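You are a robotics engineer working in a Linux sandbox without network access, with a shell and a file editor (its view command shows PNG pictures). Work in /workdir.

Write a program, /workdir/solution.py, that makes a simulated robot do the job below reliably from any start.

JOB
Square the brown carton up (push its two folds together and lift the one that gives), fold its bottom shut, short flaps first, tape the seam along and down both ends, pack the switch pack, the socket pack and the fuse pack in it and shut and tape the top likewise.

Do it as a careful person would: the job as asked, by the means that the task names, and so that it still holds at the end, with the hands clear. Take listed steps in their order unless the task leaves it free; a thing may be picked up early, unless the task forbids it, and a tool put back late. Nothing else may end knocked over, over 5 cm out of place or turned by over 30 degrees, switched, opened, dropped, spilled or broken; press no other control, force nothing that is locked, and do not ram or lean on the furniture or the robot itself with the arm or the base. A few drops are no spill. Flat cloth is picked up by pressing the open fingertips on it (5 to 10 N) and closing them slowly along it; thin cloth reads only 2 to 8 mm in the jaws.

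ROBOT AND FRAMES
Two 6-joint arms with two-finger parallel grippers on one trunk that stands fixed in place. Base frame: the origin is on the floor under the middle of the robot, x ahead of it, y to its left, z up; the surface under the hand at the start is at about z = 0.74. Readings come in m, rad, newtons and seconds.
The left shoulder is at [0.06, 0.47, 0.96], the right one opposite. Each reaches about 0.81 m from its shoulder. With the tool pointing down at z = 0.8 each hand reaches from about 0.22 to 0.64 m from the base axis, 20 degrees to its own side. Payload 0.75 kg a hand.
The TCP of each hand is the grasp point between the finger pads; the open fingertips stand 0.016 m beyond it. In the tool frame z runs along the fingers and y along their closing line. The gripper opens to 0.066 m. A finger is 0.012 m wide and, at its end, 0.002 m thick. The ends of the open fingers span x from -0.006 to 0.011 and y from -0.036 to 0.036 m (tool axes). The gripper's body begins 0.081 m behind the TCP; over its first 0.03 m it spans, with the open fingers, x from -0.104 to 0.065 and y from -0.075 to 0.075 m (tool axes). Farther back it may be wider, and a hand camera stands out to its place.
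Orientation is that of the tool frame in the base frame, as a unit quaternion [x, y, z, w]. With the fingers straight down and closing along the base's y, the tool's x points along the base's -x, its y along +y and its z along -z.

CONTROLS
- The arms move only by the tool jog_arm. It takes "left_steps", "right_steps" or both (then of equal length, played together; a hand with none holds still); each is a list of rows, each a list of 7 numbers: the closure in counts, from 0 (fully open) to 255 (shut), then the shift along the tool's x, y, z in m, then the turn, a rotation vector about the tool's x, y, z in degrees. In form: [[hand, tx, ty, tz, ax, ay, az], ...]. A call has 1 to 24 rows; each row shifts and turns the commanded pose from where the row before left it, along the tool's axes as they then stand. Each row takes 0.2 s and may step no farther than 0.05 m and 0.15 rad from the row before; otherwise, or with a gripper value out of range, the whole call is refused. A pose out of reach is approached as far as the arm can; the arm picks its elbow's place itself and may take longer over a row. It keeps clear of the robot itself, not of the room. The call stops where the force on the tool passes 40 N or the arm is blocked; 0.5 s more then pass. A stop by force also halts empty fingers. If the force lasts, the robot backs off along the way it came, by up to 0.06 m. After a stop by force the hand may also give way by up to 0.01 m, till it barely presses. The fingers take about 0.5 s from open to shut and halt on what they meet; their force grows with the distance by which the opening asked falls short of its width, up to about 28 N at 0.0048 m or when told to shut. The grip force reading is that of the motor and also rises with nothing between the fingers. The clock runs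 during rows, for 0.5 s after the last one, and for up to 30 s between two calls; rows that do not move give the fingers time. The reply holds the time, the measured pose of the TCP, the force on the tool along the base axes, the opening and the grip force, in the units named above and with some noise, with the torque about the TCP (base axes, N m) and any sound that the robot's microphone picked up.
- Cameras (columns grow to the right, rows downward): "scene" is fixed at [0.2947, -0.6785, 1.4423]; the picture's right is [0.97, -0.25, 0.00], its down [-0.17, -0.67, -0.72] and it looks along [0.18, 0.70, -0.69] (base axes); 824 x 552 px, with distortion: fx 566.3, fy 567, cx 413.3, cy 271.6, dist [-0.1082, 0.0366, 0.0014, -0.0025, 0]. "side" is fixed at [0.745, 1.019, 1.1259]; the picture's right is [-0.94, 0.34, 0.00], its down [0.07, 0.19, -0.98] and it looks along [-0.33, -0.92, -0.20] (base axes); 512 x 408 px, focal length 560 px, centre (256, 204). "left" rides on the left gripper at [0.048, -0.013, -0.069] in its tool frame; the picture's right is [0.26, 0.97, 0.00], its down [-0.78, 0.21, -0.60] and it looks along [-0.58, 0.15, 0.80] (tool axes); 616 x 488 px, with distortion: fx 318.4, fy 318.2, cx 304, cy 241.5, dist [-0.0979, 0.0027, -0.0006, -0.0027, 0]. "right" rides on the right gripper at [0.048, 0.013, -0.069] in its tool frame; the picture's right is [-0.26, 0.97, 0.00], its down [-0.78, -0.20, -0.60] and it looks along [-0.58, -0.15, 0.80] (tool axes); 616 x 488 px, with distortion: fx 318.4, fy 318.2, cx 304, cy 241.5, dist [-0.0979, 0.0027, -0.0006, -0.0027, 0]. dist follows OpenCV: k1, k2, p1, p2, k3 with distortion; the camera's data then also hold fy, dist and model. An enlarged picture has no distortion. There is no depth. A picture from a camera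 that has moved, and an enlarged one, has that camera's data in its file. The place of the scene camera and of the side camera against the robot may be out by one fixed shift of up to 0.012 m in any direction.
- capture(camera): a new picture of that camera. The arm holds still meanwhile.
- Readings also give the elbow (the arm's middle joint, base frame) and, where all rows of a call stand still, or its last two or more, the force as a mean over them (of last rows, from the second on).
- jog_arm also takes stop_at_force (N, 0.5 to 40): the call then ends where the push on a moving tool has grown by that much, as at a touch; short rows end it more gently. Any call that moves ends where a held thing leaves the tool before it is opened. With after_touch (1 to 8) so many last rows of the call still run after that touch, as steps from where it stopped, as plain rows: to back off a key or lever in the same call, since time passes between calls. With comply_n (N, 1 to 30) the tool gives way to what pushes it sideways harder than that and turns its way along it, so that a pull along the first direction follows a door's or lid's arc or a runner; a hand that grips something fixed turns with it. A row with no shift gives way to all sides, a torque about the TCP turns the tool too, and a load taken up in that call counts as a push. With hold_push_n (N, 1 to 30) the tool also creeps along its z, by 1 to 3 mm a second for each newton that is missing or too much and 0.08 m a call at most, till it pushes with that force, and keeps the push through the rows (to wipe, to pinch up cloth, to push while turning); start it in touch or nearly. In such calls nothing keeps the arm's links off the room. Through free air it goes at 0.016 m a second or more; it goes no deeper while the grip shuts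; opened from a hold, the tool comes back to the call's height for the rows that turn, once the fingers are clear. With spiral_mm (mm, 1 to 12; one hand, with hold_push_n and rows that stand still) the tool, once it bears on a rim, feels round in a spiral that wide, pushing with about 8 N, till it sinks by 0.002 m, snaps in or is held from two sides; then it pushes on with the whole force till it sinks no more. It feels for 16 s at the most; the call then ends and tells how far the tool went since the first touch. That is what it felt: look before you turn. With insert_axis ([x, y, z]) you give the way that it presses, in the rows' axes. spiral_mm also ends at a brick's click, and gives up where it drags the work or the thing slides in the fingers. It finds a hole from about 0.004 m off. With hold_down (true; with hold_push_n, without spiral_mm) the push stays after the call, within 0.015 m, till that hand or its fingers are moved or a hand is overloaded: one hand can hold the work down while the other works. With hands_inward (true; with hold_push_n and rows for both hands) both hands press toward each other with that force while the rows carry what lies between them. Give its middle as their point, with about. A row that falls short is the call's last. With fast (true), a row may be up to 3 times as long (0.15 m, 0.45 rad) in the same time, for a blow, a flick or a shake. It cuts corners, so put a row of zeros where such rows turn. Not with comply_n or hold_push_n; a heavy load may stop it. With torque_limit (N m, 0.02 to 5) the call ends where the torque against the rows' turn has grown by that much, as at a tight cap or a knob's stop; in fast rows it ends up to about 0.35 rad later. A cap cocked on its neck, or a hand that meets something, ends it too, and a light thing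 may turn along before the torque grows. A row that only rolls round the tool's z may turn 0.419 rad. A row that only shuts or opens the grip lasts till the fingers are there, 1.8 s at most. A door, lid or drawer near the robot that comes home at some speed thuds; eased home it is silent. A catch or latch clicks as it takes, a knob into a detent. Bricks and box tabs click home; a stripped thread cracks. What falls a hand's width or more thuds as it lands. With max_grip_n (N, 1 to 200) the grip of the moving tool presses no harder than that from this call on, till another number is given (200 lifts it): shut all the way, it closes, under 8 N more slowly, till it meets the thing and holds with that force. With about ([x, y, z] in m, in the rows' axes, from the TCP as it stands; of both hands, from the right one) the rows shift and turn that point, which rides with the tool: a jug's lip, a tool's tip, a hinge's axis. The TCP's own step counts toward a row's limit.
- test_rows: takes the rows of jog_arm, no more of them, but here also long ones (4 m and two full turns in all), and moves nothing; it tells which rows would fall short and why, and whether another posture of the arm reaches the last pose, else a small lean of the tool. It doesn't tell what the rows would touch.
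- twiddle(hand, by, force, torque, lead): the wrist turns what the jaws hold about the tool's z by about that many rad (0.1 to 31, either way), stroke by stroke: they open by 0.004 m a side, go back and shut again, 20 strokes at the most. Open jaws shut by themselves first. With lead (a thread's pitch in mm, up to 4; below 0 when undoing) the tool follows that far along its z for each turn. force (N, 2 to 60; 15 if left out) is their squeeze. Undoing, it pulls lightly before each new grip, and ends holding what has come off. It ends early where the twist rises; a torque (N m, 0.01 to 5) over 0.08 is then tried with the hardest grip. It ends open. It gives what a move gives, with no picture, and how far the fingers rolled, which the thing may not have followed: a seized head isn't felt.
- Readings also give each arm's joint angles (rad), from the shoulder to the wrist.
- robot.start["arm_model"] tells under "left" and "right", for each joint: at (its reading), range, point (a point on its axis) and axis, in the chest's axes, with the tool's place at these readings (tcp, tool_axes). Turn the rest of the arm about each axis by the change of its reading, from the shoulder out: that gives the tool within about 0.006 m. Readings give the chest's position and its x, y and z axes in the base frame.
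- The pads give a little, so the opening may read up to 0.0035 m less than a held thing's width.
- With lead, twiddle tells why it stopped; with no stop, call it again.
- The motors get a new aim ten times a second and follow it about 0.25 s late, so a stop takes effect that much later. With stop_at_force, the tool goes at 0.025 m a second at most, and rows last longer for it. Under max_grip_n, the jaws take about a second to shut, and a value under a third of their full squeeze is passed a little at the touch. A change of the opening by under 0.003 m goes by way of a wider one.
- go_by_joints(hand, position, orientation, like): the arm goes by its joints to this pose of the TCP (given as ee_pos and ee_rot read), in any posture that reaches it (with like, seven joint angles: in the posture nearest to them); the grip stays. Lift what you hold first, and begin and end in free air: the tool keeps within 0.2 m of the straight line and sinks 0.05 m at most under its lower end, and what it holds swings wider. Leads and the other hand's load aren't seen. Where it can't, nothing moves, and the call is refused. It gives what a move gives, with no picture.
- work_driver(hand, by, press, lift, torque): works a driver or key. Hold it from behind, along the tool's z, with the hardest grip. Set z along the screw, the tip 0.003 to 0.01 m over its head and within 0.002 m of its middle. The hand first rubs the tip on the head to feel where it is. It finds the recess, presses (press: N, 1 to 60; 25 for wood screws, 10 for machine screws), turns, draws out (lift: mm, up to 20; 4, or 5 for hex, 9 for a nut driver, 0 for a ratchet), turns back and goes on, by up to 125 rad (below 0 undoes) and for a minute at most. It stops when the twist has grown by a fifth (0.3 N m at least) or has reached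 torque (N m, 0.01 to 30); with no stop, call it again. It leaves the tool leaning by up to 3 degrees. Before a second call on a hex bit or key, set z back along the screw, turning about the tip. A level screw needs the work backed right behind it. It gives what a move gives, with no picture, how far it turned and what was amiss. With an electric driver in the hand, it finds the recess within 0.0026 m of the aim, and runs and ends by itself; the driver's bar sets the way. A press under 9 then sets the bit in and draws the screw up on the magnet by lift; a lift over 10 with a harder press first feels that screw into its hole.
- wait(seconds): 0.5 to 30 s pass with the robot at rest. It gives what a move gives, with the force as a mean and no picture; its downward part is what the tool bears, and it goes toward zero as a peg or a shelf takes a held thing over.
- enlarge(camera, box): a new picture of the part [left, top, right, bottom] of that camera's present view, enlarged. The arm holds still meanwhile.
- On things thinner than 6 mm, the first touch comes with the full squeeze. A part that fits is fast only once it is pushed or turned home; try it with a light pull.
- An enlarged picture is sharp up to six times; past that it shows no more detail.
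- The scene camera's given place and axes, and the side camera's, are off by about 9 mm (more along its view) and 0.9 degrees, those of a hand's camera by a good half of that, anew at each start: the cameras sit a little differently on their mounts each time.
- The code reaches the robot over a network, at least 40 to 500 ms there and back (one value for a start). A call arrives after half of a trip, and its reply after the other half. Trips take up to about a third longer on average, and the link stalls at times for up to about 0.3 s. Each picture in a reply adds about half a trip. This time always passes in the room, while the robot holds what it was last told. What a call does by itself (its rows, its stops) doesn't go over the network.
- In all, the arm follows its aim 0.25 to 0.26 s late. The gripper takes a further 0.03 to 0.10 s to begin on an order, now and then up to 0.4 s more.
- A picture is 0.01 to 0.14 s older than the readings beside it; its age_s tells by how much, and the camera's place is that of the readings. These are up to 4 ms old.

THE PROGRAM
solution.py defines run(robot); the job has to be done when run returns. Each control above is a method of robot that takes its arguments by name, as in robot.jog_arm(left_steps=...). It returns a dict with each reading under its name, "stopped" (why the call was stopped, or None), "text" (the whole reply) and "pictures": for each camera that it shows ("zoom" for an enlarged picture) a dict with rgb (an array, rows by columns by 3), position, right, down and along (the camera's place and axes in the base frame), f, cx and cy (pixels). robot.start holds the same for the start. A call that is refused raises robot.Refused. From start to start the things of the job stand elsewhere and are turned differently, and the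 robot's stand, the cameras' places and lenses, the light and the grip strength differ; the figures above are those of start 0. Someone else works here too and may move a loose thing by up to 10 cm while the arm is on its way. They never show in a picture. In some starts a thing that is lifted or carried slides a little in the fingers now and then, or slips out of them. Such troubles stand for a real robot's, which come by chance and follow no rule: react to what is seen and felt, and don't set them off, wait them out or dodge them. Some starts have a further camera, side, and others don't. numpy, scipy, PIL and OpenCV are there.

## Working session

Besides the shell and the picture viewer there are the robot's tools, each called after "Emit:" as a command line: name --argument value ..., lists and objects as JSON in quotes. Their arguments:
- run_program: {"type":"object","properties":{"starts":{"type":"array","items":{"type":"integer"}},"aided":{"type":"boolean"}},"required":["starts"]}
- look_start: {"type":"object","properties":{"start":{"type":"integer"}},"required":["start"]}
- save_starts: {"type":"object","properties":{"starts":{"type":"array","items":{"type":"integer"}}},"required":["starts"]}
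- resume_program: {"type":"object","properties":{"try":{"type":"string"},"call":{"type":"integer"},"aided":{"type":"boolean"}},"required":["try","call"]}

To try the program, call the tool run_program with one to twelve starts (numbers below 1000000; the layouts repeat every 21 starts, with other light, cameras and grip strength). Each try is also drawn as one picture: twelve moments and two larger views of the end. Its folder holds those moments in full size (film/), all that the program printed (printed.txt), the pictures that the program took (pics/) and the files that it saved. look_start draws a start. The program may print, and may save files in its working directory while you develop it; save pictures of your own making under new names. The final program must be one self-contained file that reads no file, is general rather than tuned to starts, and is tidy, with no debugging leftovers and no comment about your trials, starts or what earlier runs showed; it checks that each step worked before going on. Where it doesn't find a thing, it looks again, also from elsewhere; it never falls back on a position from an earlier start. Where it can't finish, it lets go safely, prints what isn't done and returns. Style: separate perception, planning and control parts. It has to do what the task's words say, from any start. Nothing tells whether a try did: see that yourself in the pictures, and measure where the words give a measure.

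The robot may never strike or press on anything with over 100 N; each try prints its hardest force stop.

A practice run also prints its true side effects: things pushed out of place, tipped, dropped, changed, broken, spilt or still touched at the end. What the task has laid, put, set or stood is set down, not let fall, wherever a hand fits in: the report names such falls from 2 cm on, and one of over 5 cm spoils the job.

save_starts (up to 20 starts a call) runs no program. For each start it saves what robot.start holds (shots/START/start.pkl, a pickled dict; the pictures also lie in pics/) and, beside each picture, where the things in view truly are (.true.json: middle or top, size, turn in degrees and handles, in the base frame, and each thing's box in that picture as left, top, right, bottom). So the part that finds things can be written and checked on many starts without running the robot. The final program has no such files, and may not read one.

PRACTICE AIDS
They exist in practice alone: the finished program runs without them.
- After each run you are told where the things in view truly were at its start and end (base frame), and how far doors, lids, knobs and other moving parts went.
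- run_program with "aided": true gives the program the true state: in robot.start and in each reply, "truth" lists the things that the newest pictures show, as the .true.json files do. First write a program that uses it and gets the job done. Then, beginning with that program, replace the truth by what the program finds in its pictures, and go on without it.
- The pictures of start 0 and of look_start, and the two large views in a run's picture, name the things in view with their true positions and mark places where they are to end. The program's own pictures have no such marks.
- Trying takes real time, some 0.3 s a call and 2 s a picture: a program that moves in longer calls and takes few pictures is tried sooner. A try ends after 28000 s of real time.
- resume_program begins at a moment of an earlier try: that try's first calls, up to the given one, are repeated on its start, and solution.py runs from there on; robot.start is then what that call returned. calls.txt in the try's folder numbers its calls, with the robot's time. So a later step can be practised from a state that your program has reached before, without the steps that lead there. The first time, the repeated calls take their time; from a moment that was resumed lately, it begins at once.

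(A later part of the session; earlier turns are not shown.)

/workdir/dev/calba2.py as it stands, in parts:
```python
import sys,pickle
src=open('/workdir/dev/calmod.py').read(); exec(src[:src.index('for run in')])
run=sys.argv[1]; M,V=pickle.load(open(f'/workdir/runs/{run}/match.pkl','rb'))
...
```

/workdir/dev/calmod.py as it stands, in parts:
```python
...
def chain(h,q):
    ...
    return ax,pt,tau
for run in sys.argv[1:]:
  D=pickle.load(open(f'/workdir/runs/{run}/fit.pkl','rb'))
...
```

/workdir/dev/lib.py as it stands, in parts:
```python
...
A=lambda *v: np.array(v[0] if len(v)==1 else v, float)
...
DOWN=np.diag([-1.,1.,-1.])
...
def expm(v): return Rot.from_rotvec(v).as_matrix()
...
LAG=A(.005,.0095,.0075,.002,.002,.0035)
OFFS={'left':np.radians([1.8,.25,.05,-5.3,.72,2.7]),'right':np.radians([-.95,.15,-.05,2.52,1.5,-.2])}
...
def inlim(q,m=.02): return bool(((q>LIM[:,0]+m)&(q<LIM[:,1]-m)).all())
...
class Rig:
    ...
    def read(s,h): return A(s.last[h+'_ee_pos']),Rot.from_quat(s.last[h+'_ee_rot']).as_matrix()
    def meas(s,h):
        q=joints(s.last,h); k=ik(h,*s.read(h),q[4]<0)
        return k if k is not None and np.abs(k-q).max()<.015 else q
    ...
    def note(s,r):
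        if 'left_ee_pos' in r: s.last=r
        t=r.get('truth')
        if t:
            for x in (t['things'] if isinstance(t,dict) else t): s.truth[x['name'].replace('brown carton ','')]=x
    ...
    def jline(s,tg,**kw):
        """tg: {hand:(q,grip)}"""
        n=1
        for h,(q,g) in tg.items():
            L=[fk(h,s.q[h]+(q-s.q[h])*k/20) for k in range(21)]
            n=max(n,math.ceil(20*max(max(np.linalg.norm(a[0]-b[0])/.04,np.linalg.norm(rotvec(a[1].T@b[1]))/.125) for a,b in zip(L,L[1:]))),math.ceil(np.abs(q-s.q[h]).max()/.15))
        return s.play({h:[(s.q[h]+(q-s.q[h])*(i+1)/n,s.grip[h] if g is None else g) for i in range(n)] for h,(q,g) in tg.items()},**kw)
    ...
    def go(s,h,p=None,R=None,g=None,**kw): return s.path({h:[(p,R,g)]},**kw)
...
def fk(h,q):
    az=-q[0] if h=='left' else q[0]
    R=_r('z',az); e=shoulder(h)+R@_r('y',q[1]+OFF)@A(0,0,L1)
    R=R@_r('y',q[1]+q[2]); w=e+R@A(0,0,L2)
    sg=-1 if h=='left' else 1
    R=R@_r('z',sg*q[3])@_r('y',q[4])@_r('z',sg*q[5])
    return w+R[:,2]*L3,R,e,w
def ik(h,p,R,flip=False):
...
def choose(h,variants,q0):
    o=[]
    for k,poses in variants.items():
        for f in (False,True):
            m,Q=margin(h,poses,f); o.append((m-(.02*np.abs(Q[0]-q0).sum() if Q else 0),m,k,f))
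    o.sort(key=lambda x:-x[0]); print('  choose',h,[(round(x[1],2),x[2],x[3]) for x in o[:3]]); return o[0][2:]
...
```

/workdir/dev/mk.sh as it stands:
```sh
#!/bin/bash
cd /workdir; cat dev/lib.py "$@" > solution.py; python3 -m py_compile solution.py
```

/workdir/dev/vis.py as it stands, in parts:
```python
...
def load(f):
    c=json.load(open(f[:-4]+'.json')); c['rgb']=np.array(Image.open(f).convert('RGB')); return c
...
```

Emit:
resume_program --try "018_start19" --call 35 --aided true

```text
start 19: the program ran to its end; ended at 115 s after 19 calls; force stops 4, the hardest at 40 N; side effects: none; picture: runs/035_start19/film.png
truly, at the start (base frame, m): brown carton middle [0.363, -0.089, 0.742], turned -87.0 degrees; switch pack middle [0.452, 0.159, 0.757], turned -175.0 degrees; brown carton inside top [0.318, -0.091, 0.818], turned -87.0 degrees; socket pack middle [0.61, 0.132, 0.759], turned 118.0 degrees; fuse pack middle [0.63, -0.096, 0.757], turned 72.0 degrees; brown carton back wall middle [0.371, -0.238, 0.751], turned to 178.0 degrees (shut 90.0, open 0.0); brown carton right wall middle [0.373, -0.274, 0.744], turned to 2.0 degrees (shut 90.0, open 0.0); brown carton back bottom flap middle [0.282, -0.243, 0.751], turned to 0.0 degrees (shut 90.0, open 0.0); brown carton back top flap middle [0.46, -0.234, 0.751], turned to 0.0 degrees (shut 90.0, open 0.0); brown carton right bottom flap middle [0.288, -0.278, 0.744], turned to -0.0 degrees (shut 90.0, open 0.0); brown carton right top flap middle [0.458, -0.269, 0.744], turned to -0.0 degrees (shut 90.0, open 0.0); brown carton left wall middle [0.361, -0.054, 0.748], turned to 2.0 degrees (shut 90.0, open 0.0); brown carton front bottom flap middle [0.274, -0.094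, 0.742], turned to 0.0 degrees (shut 90.0, open 0.0); brown carton front top flap middle [0.452, -0.084, 0.742], turned to 0.0 degrees (shut 90.0, open 0.0); brown carton left bottom flap middle [0.276, -0.058, 0.748], turned to 0.0 degrees (shut 90.0, open 0.0); brown carton left top flap middle [0.446, -0.049, 0.748], turned to 0.0 degrees (shut 90.0, open 0.0)
truly, at the end (base frame, m): brown carton middle [0.323, -0.153, 0.866], turned -42.0 degrees; switch pack middle [0.452, 0.159, 0.757], turned -175.0 degrees; brown carton inside top [0.374, -0.096, 0.911], turned -42.0 degrees; socket pack middle [0.61, 0.132, 0.759], turned 118.0 degrees; fuse pack middle [0.63, -0.096, 0.757], turned 72.0 degrees; brown carton right bottom flap middle [0.461, -0.175, 0.951], turned to 0.0 degrees (shut 90.0, open 0.0); brown carton left bottom flap middle [0.295, -0.025, 0.951], turned to -0.0 degrees (shut 90.0, open 0.0); brown carton left wall middle [0.295, -0.025, 0.866], turned to 85.8 degrees (shut 90.0, open 0.0); brown carton right wall middle [0.461, -0.175, 0.866], turned to 85.8 degrees (shut 90.0, open 0.0); brown carton back bottom flap middle [0.433, -0.047, 0.955], turned to 0.0 degrees (shut 90.0, open 0.0); brown carton front bottom flap middle [0.323, -0.153, 0.955], turned to 0.4 degrees (shut 90.0, open 0.0); brown carton back wall middle [0.433, -0.047, 0.866], turned to 94.2 degrees (shut 90.0, open 0.0); brown carton left top flap middle [0.295, -0.026, 0.782], turned to 1.2 degrees (shut 90.0, open 0.0); brown carton right top flap middle [0.462, -0.176, 0.782], turned to -1.3 degrees (shut 90.0, open 0.0); brown carton back top flap middle [0.433, -0.047, 0.778], turned to 0.5 degrees (shut 90.0, open 0.0); brown carton front top flap middle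 [0.323, -0.153, 0.778], turned to 1.0 degrees (shut 90.0, open 0.0)
truly, parts that move: brown carton back wall turns from 90 (shut) to 0 (open) degrees: 178 at the start, 45 to 178 on the way, 94.2 at the end; brown carton right wall turns from 90 (shut) to 0 (open) degrees: 2 at the start, 2 to 135.1 on the way, 85.8 at the end; brown carton back bottom flap turns from 90 (shut) to 0 (open) degrees: 0 at the start, 0 to 0 on the way, 0 at the end; brown carton back top flap turns from 90 (shut) to 0 (open) degrees: 0 at the start, -0.2 to 0.5 on the way, 0.5 at the end; brown carton right bottom flap turns from 90 (shut) to 0 (open) degrees: -0 at the start, -0 to -0 on the way, 0 at the end; brown carton right top flap turns from 90 (shut) to 0 (open) degrees: -0 at the start, -1.4 to -0 on the way, -1.3 at the end; brown carton left wall turns from 90 (shut) to 0 (open) degrees: 2 at the start, 2 to 135.1 on the way, 85.8 at the end; brown carton front bottom flap turns from 90 (shut) to 0 (open) degrees: 0 at the start, 0 to 0.4 on the way, 0.4 at the end
1  C [ 0.339 -0.097  0.817] az-83 h [0.99 0.12] ftf=1 ltf=1 rtf=-1 rw=92 [ 0. -1.  1.] [ 2.  1. -3.]
  choose left [(np.float64(0.23), 1, True), (np.float64(-5.45), -1, False), (np.float64(-5.6), 1, False)]
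  choose right [(np.float64(0.22), 1, False), (np.float64(-0.17), -1, True), (np.float64(-5.6), -1, False)]
  settle right [1. 4. 3.] [-3. -0. -4.]
7  C [ 0.339 -0.097  0.817] az-83 h [0.99 0.12] ftf=1 ltf=1 rtf=-1 rw=92 [-2.  4.  5.] [2. 1. 3.]
     [array([ 2., -0., -1.]), array([-3., -0., -4.])]
8  C [ 0.339 -0.1    0.817] az-83 h [0.99 0.12] ftf=1 ltf=1 rtf=-1 rw=90 [-5.  8.  5.] [-4. -4.  4.]
     [array([ 3.,  1., -1.]), array([-3., -3., -6.])]
9  C [ 0.34  -0.1    0.817] az-83 h [0.99 0.12] ftf=1 ltf=1 rtf=-1 rw=90 [-4.  7.  5.] [-4. -5.  4.]
     [array([ 3.,  1., -1.]), array([-2., -3., -7.])]
10  C [ 0.385 -0.093  0.924] az-83 h [0.99 0.13] ftf=1 ltf=1 rtf=-1 rw=88 [-6.  8.  3.] [-5. -6.  3.]
     [array([ 6.,  0., -5.]), array([ 3., -3., -9.])]
11  C [ 0.384 -0.094  0.932] az-84 h [-0.01  0.03] ftf=1 ltf=1 rtf=-1 rw=90 [-3.  7. -2.] [ 6. -6. -6.]
     [array([ 8.,  1., -7.]), array([ 3., -3., -9.])]
12  C [ 0.379 -0.1    0.895] az-44 h [-0.05  0.02] ftf=1 ltf=1 rtf=-1 rw=88 [-3. 10.  2.] [-11.  -6.   0.]
     [array([-4., -2., -6.]), array([  3.,  -6., -13.])]
13  C [ 0.377 -0.104  0.866] az-42 h [-0. -0.] ftf=1 ltf=1 rtf=-1 rw=86 [-7. 11.  9.] [ 7. -6.  6.]
     [array([-7., -8., -6.]), array([ 4., -8., -6.])]
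14  C [ 0.377 -0.101  0.866] az-42 h [-0. -0.] ftf=1 ltf=1 rtf=-1 rw=86 [ 3. -8. -4.] [-15.  -4.   2.]
     [array([ 7., -7., -6.]), array([ -9.,   9., -12.])]
  settle left [ 6. -7. -5.] [ -0.   2. -13.]
  settle right [ -4.   7. -14.] [-1.  0. -9.]
17  C [ 0.377 -0.101  0.866] az-42 h [-0. -0.] ftf=1 ltf=1 rtf=-1 rw=86 [ 2. -6. -3.] [-8. -2. -3.]
     [array([ -1.,   3., -14.]), array([-1.,  0., -9.])]
```

```bash
cd /workdir
cat > dev/e21.py <<'EOF'
def run(robot):
    g=Rig(robot); rng=np.random.default_rng(2); data=[]
    for h in H:
        sg=1 if h=='left' else -1; o='right' if h=='left' else 'left'
        g.go(o,[.15,-.35*sg,1.15],DOWN); n=0; q0=g.meas(h); first=True
        while n<40:
            p=A(rng.uniform(.15,.5),sg*rng.uniform(-.1,.4),rng.uniform(.93,1.1)); R=expm(rng.normal(0,.55,3))@DOWN
            q=ik(h,p,R)
            if q is None or not inlim(q,.15) or q[4]<.3 or np.abs(q-q0).max()>1.5: continue
            line=[fk(h,q0+(q-q0)*k/10) for k in range(11)]
            if min(min(l[0][2],l[3][2]) for l in line)<.92 or max(l[0][0] for l in line)>.56: continue
            if first or n%10==0:
                try: r=robot.go_by_joints(hand=h,position=list(map(float,p)),orientation=list(map(float,Rot.from_matrix(R).as_quat())),like=list(map(float,np.insert(q,2,0))))
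                except robot.Refused: continue
                g.note(r); g.cmd[h]=(p,R); g.q[h]=q; kind=0; first=False
            else:
                LAG[:]=0; g.jline({h:(q,None)}); kind=1
            data.append((h,kind,q0,q,g.meas(h))); q0=q; n+=1
    pickle.dump(data,open('sag.pkl','wb'))
EOF
dev/mk.sh dev/e21.py
```

```text
(no output)
```

Emit:
run_program --starts '[19,8]' --aided true

```text
start 19: the program ran to its end; ended at 225 s after 82 calls; force stops 0; side effects: none; picture: runs/036_start19/film.png
truly, at the start (base frame, m): brown carton middle [0.363, -0.089, 0.742], turned -87.0 degrees; switch pack middle [0.452, 0.159, 0.757], turned -175.0 degrees; brown carton inside top [0.318, -0.091, 0.818], turned -87.0 degrees; socket pack middle [0.61, 0.132, 0.759], turned 118.0 degrees; fuse pack middle [0.63, -0.096, 0.757], turned 72.0 degrees; brown carton back wall middle [0.371, -0.238, 0.751], turned to 178.0 degrees (shut 90.0, open 0.0); brown carton right wall middle [0.373, -0.274, 0.744], turned to 2.0 degrees (shut 90.0, open 0.0); brown carton back bottom flap middle [0.282, -0.243, 0.751], turned to 0.0 degrees (shut 90.0, open 0.0); brown carton back top flap middle [0.46, -0.234, 0.751], turned to 0.0 degrees (shut 90.0, open 0.0); brown carton right bottom flap middle [0.288, -0.278, 0.744], turned to -0.0 degrees (shut 90.0, open 0.0); brown carton right top flap middle [0.458, -0.269, 0.744], turned to -0.0 degrees (shut 90.0, open 0.0); brown carton left wall middle [0.361, -0.054, 0.748], turned to 2.0 degrees (shut 90.0, open 0.0); brown carton front bottom flap middle [0.274, -0.094, 0.742], turned to 0.0 degrees (shut 90.0, open 0.0); brown carton front top flap middle [0.452, -0.084, 0.742], turned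 to 0.0 degrees (shut 90.0, open 0.0); brown carton left bottom flap middle [0.276, -0.058, 0.748], turned to 0.0 degrees (shut 90.0, open 0.0); brown carton left top flap middle [0.446, -0.049, 0.748], turned to 0.0 degrees (shut 90.0, open 0.0)
truly, at the end (base frame, m): brown carton middle [0.363, -0.089, 0.742], turned -87.0 degrees; switch pack middle [0.452, 0.159, 0.757], turned -175.0 degrees; brown carton inside top [0.318, -0.091, 0.818], turned -87.0 degrees; socket pack middle [0.61, 0.132, 0.759], turned 118.0 degrees; fuse pack middle [0.63, -0.096, 0.757], turned 72.0 degrees; brown carton back top flap middle [0.46, -0.234, 0.751], turned to 0.0 degrees (shut 90.0, open 0.0); brown carton right top flap middle [0.458, -0.269, 0.744], turned to -0.0 degrees (shut 90.0, open 0.0); brown carton back wall middle [0.371, -0.238, 0.751], turned to 178.0 degrees (shut 90.0, open 0.0); brown carton right wall middle [0.373, -0.274, 0.744], turned to 2.0 degrees (shut 90.0, open 0.0); brown carton front top flap middle [0.452, -0.084, 0.742], turned to 0.0 degrees (shut 90.0, open 0.0); brown carton left top flap middle [0.446, -0.049, 0.748], turned to 0.0 degrees (shut 90.0, open 0.0); brown carton left wall middle [0.361, -0.054, 0.748], turned to 2.0 degrees (shut 90.0, open 0.0); brown carton back bottom flap middle [0.282, -0.243, 0.751], turned to 0.0 degrees (shut 90.0, open 0.0); brown carton right bottom flap middle [0.288, -0.278, 0.744], turned to -0.0 degrees (shut 90.0, open 0.0); brown carton front bottom flap middle [0.274, -0.094, 0.742], turned to 0.0 degrees (shut 90.0, open 0.0); red tape gun middle [0.581, -0.407, 0.769], turned 1.0 degrees
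truly, parts that move: brown carton back wall turns from 90 (shut) to 0 (open) degrees: 178 at the start, 178 to 178 on the way, 178 at the end; brown carton right wall turns from 90 (shut) to 0 (open) degrees: 2 at the start, 2 to 2 on the way, 2 at the end; brown carton back bottom flap turns from 90 (shut) to 0 (open) degrees: 0 at the start, 0 to 0 on the way, 0 at the end; brown carton back top flap turns from 90 (shut) to 0 (open) degrees: 0 at the start, 0 to 0 on the way, 0 at the end; brown carton right bottom flap turns from 90 (shut) to 0 (open) degrees: -0 at the start, -0 to -0 on the way, -0 at the end; brown carton right top flap turns from 90 (shut) to 0 (open) degrees: -0 at the start, -0 to -0 on the way, -0 at the end; brown carton left wall turns from 90 (shut) to 0 (open) degrees: 2 at the start, 2 to 2 on the way, 2 at the end; brown carton front bottom flap turns from 90 (shut) to 0 (open) degrees: 0 at the start, 0 to 0 on the way, 0 at the end

start 8: the program ran to its end; ended at 223 s after 82 calls; force stops 0; side effects: none; picture: runs/036_start8/film.png
truly, at the start (base frame, m): brown carton middle [0.392, -0.045, 0.742], turned -90.0 degrees; switch pack middle [0.325, 0.151, 0.757], turned -132.0 degrees; brown carton inside top [0.348, -0.045, 0.818], turned -90.0 degrees; socket pack middle [0.5, 0.174, 0.759], turned 172.0 degrees; fuse pack middle [0.576, 0.073, 0.757], turned 143.0 degrees; brown carton back wall middle [0.392, -0.195, 0.751], turned to 178.0 degrees (shut 90.0, open 0.0); brown carton back bottom flap middle [0.303, -0.195, 0.751], turned to 0.0 degrees (shut 90.0, open 0.0); brown carton back top flap middle [0.481, -0.195, 0.751], turned to 0.0 degrees (shut 90.0, open 0.0); brown carton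 right wall middle [0.392, -0.23, 0.744], turned to 2.0 degrees (shut 90.0, open 0.0); brown carton left wall middle [0.392, -0.01, 0.748], turned to 2.0 degrees (shut 90.0, open 0.0); brown carton right bottom flap middle [0.307, -0.23, 0.744], turned to -0.0 degrees (shut 90.0, open 0.0); brown carton right top flap middle [0.477, -0.23, 0.744], turned to -0.0 degrees (shut 90.0, open 0.0); brown carton front bottom flap middle [0.304, -0.045, 0.742], turned to 0.0 degrees (shut 90.0, open 0.0); brown carton front top flap middle [0.481, -0.045, 0.742], turned to 0.0 degrees (shut 90.0, open 0.0); brown carton left bottom flap middle [0.307, -0.01, 0.748], turned to 0.0 degrees (shut 90.0, open 0.0); brown carton left top flap middle [0.477, -0.01, 0.748], turned to 0.0 degrees (shut 90.0, open 0.0)
truly, at the end (base frame, m): brown carton middle [0.392, -0.045, 0.742], turned -90.0 degrees; switch pack middle [0.325, 0.151, 0.757], turned -132.0 degrees; brown carton inside top [0.348, -0.045, 0.818], turned -90.0 degrees; socket pack middle [0.5, 0.174, 0.759], turned 172.0 degrees; fuse pack middle [0.576, 0.073, 0.757], turned 143.0 degrees; brown carton back top flap middle [0.481, -0.195, 0.751], turned to 0.0 degrees (shut 90.0, open 0.0); brown carton right top flap middle [0.477, -0.23, 0.744], turned to -0.0 degrees (shut 90.0, open 0.0); brown carton back wall middle [0.392, -0.195, 0.751], turned to 178.0 degrees (shut 90.0, open 0.0); brown carton right wall middle [0.392, -0.23, 0.744], turned to 2.0 degrees (shut 90.0, open 0.0); brown carton front top flap middle [0.481, -0.045, 0.742], turned to 0.0 degrees (shut 90.0, open 0.0); brown carton back bottom flap middle [0.303, -0.195, 0.751], turned to 0.0 degrees (shut 90.0, open 0.0); brown carton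 right bottom flap middle [0.307, -0.23, 0.744], turned to -0.0 degrees (shut 90.0, open 0.0); brown carton left top flap middle [0.477, -0.01, 0.748], turned to 0.0 degrees (shut 90.0, open 0.0); brown carton left wall middle [0.392, -0.01, 0.748], turned to 2.0 degrees (shut 90.0, open 0.0); brown carton front bottom flap middle [0.304, -0.045, 0.742], turned to 0.0 degrees (shut 90.0, open 0.0); brown carton left bottom flap middle [0.307, -0.01, 0.748], turned to 0.0 degrees (shut 90.0, open 0.0)
truly, parts that move: brown carton back wall turns from 90 (shut) to 0 (open) degrees: 178 at the start, 178 to 178 on the way, 178 at the end; brown carton back bottom flap turns from 90 (shut) to 0 (open) degrees: 0 at the start, 0 to 0 on the way, 0 at the end; brown carton back top flap turns from 90 (shut) to 0 (open) degrees: 0 at the start, 0 to 0 on the way, 0 at the end; brown carton right wall turns from 90 (shut) to 0 (open) degrees: 2 at the start, 2 to 2 on the way, 2 at the end; brown carton left wall turns from 90 (shut) to 0 (open) degrees: 2 at the start, 2 to 2 on the way, 2 at the end; brown carton right bottom flap turns from 90 (shut) to 0 (open) degrees: -0 at the start, -0 to -0 on the way, -0 at the end; brown carton right top flap turns from 90 (shut) to 0 (open) degrees: -0 at the start, -0 to -0 on the way, -0 at the end; brown carton front bottom flap turns from 90 (shut) to 0 (open) degrees: 0 at the start, 0 to 0 on the way, 0 at the end
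```

```bash
cd /workdir; cat > dev/an3.py <<'EOF'
import pickle,glob
src=open('/workdir/dev/calmod.py').read(); exec(src[:src.index('for run in')])
for f in sorted(glob.glob('/workdir/runs/036*/sag.pkl')):
  D=pickle.load(open(f,'rb'))
  for h in H:
    d=[x for x in D if x[0]==h and np.abs(x[3]-x[4]).max()<.1]; tau=np.array([chain(h,x[3])[2] for x in d]); E=np.array([x[3]-x[4] for x in d]); S=np.array([np.clip((x[3]-x[2])/.02,-1,1) for x in d])
    print(f[-24:-8],h,len(d))
    for j in range(6):
        X=np.c_[S[:,j],tau[:,j],S[:,j]*np.abs(tau[:,j]),np.ones(len(d))]; c=np.linalg.lstsq(X,E[:,j],rcond=1e-3)[0]; c2=np.linalg.lstsq(X[:,:2],E[:,j],rcond=1e-3)[0]
        print('  j',j,np.round(c*1000,2),'rms %.2f'%(1000*np.std(X@c-E[:,j])),'|',np.round(c2*1000,2),'rms %.2f'%(1000*np.std(X[:,:2]@c2-E[:,j])),'tau %.1f..%.1f'%(tau[:,j].min(),tau[:,j].max()))
EOF
python3 dev/an3.py
```

```text
runs/036_start19 left 40
  j 0 [ 4.02  0.    0.   -0.66] rms 3.39 | [3.96 0.  ] rms 3.39 tau 0.0..0.0
  j 1 [ 6.77 -2.7   0.93 -0.52] rms 2.84 | [11.95 -2.68] rms 3.29 tau -0.0..8.6
  j 2 [-1.39 -5.48  2.91  7.84] rms 4.21 | [ 8.79 -3.25] rms 4.27 tau 3.0..3.9
  j 3 [  3.72 -11.47   5.96   1.05] rms 4.21 | [  4.8  -12.97] rms 4.28 tau -0.6..0.5
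  j 4 [ 2.65 -1.43 14.09  1.4 ] rms 4.59 | [ 4.44 -3.46] rms 4.77 tau -0.2..0.4
  j 5 [  6.21 -14.46   1.34  -0.17] rms 4.45 | [  6.24 -18.93] rms 4.45 tau -0.0..0.0
runs/036_start19 right 40
  j 0 [ 5.05  0.    0.   -0.13] rms 2.68 | [5.03 0.  ] rms 2.68 tau 0.0..0.0
  j 1 [ 2.95 -2.33  1.6  -3.44] rms 2.65 | [11.99 -2.6 ] rms 3.72 tau 1.1..8.5
  j 2 [ 7.74 -2.49  1.15 -1.15] rms 3.97 | [11.49 -2.85] rms 4.01 tau 2.0..3.7
  j 3 [  3.82 -14.69   2.71   0.41] rms 2.69 | [  4.34 -15.28] rms 2.72 tau -0.5..0.5
  j 4 [  4.18 -17.    -4.81   0.33] rms 3.48 | [  3.5  -15.58] rms 3.51 tau -0.6..0.3
  j 5 [ 5.92 24.73 47.15  0.09] rms 3.18 | [ 6.81 17.84] rms 3.23 tau -0.1..0.0
/runs/036_start8 left 40
  j 0 [4.3  0.   0.   0.49] rms 3.64 | [4.35 0.  ] rms 3.64 tau 0.0..0.0
  j 1 [ 5.38 -2.06  1.12 -3.51] rms 3.77 | [12.08 -2.5 ] rms 4.23 tau -0.0..8.6
  j 2 [ 28.17   2.01  -5.15 -18.99] rms 6.71 | [10.16 -3.4 ] rms 6.87 tau 3.0..3.9
  j 3 [  3.66 -11.8    5.43  -0.47] rms 4.04 | [  4.56 -13.38] rms 4.10 tau -0.6..0.5
  j 4 [ 1.39 -6.13 14.48  2.09] rms 4.70 | [ 3.4  -6.51] rms 4.92 tau -0.2..0.4
  j 5 [ 5.04 12.69  4.98  1.7 ] rms 5.35 | [ 5.02 57.31] rms 5.41 tau -0.0..0.0
/runs/036_start8 right 40
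  j 0 [5.05 0.   0.   0.11] rms 2.88 | [5.07 0.  ] rms 2.88 tau 0.0..0.0
  j 1 [ 2.59 -2.52  1.62 -2.01] rms 3.60 | [11.43 -2.55] rms 4.46 tau 1.1..8.5
  j 2 [ 23.88   1.85  -4.12 -16.07] rms 6.10 | [10.05 -2.95] rms 6.20 tau 2.0..3.7
  j 3 [  3.26 -15.37   2.9    0.44] rms 2.90 | [  3.82 -16.  ] rms 2.93 tau -0.5..0.5
  j 4 [  3.72 -15.52  -7.17   0.75] rms 3.71 | [  2.69 -13.85] rms 3.78 tau -0.6..0.3
  j 5 [  6.08 -18.47   9.94  -0.02] rms 4.19 | [  6.27 -20.18] rms 4.19 tau -0.1..0.0
```

```bash
cd /workdir; ls; ls dev runs
```

```text
__pycache__
dev
pics
runs
shots
solution.py
start0
v
dev:
an1.py
an2.py
an3.py
calba.py
calba2.py
calfit.py
calmod.py
e1.py
e10.py
e11.py
e12.py
e13.py
e14.py
e15.py
e16.py
e17.py
e18.py
e19.py
e2.py
e20.py
e21.py
e3.py
e4.py
e5.py
e6.py
e7.py
e8.py
e9.py
gunview.py
lay.py
lib.py
mk.sh
mont.py
t1.py
t2.py
tab.py
vis.py

runs:
002_start6
003_start3
004_start3
005_start0
006_start14
007_start14
008_start14
009_start14
010_start14
011_start14
012_start14
013_start5
014_start19
014_start8
015_start19
016_start19
017_start19
018_start19
019_start3
020_start3
021_start3
022_start3
023_start3
024_start3
025_start19
026_start19
027_start19
028_start19
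029_start19
030_start19
031_start19
032_start19
033_start19
034_start19
034_start3
034_start8
035_start19
036_start19
036_start8
```

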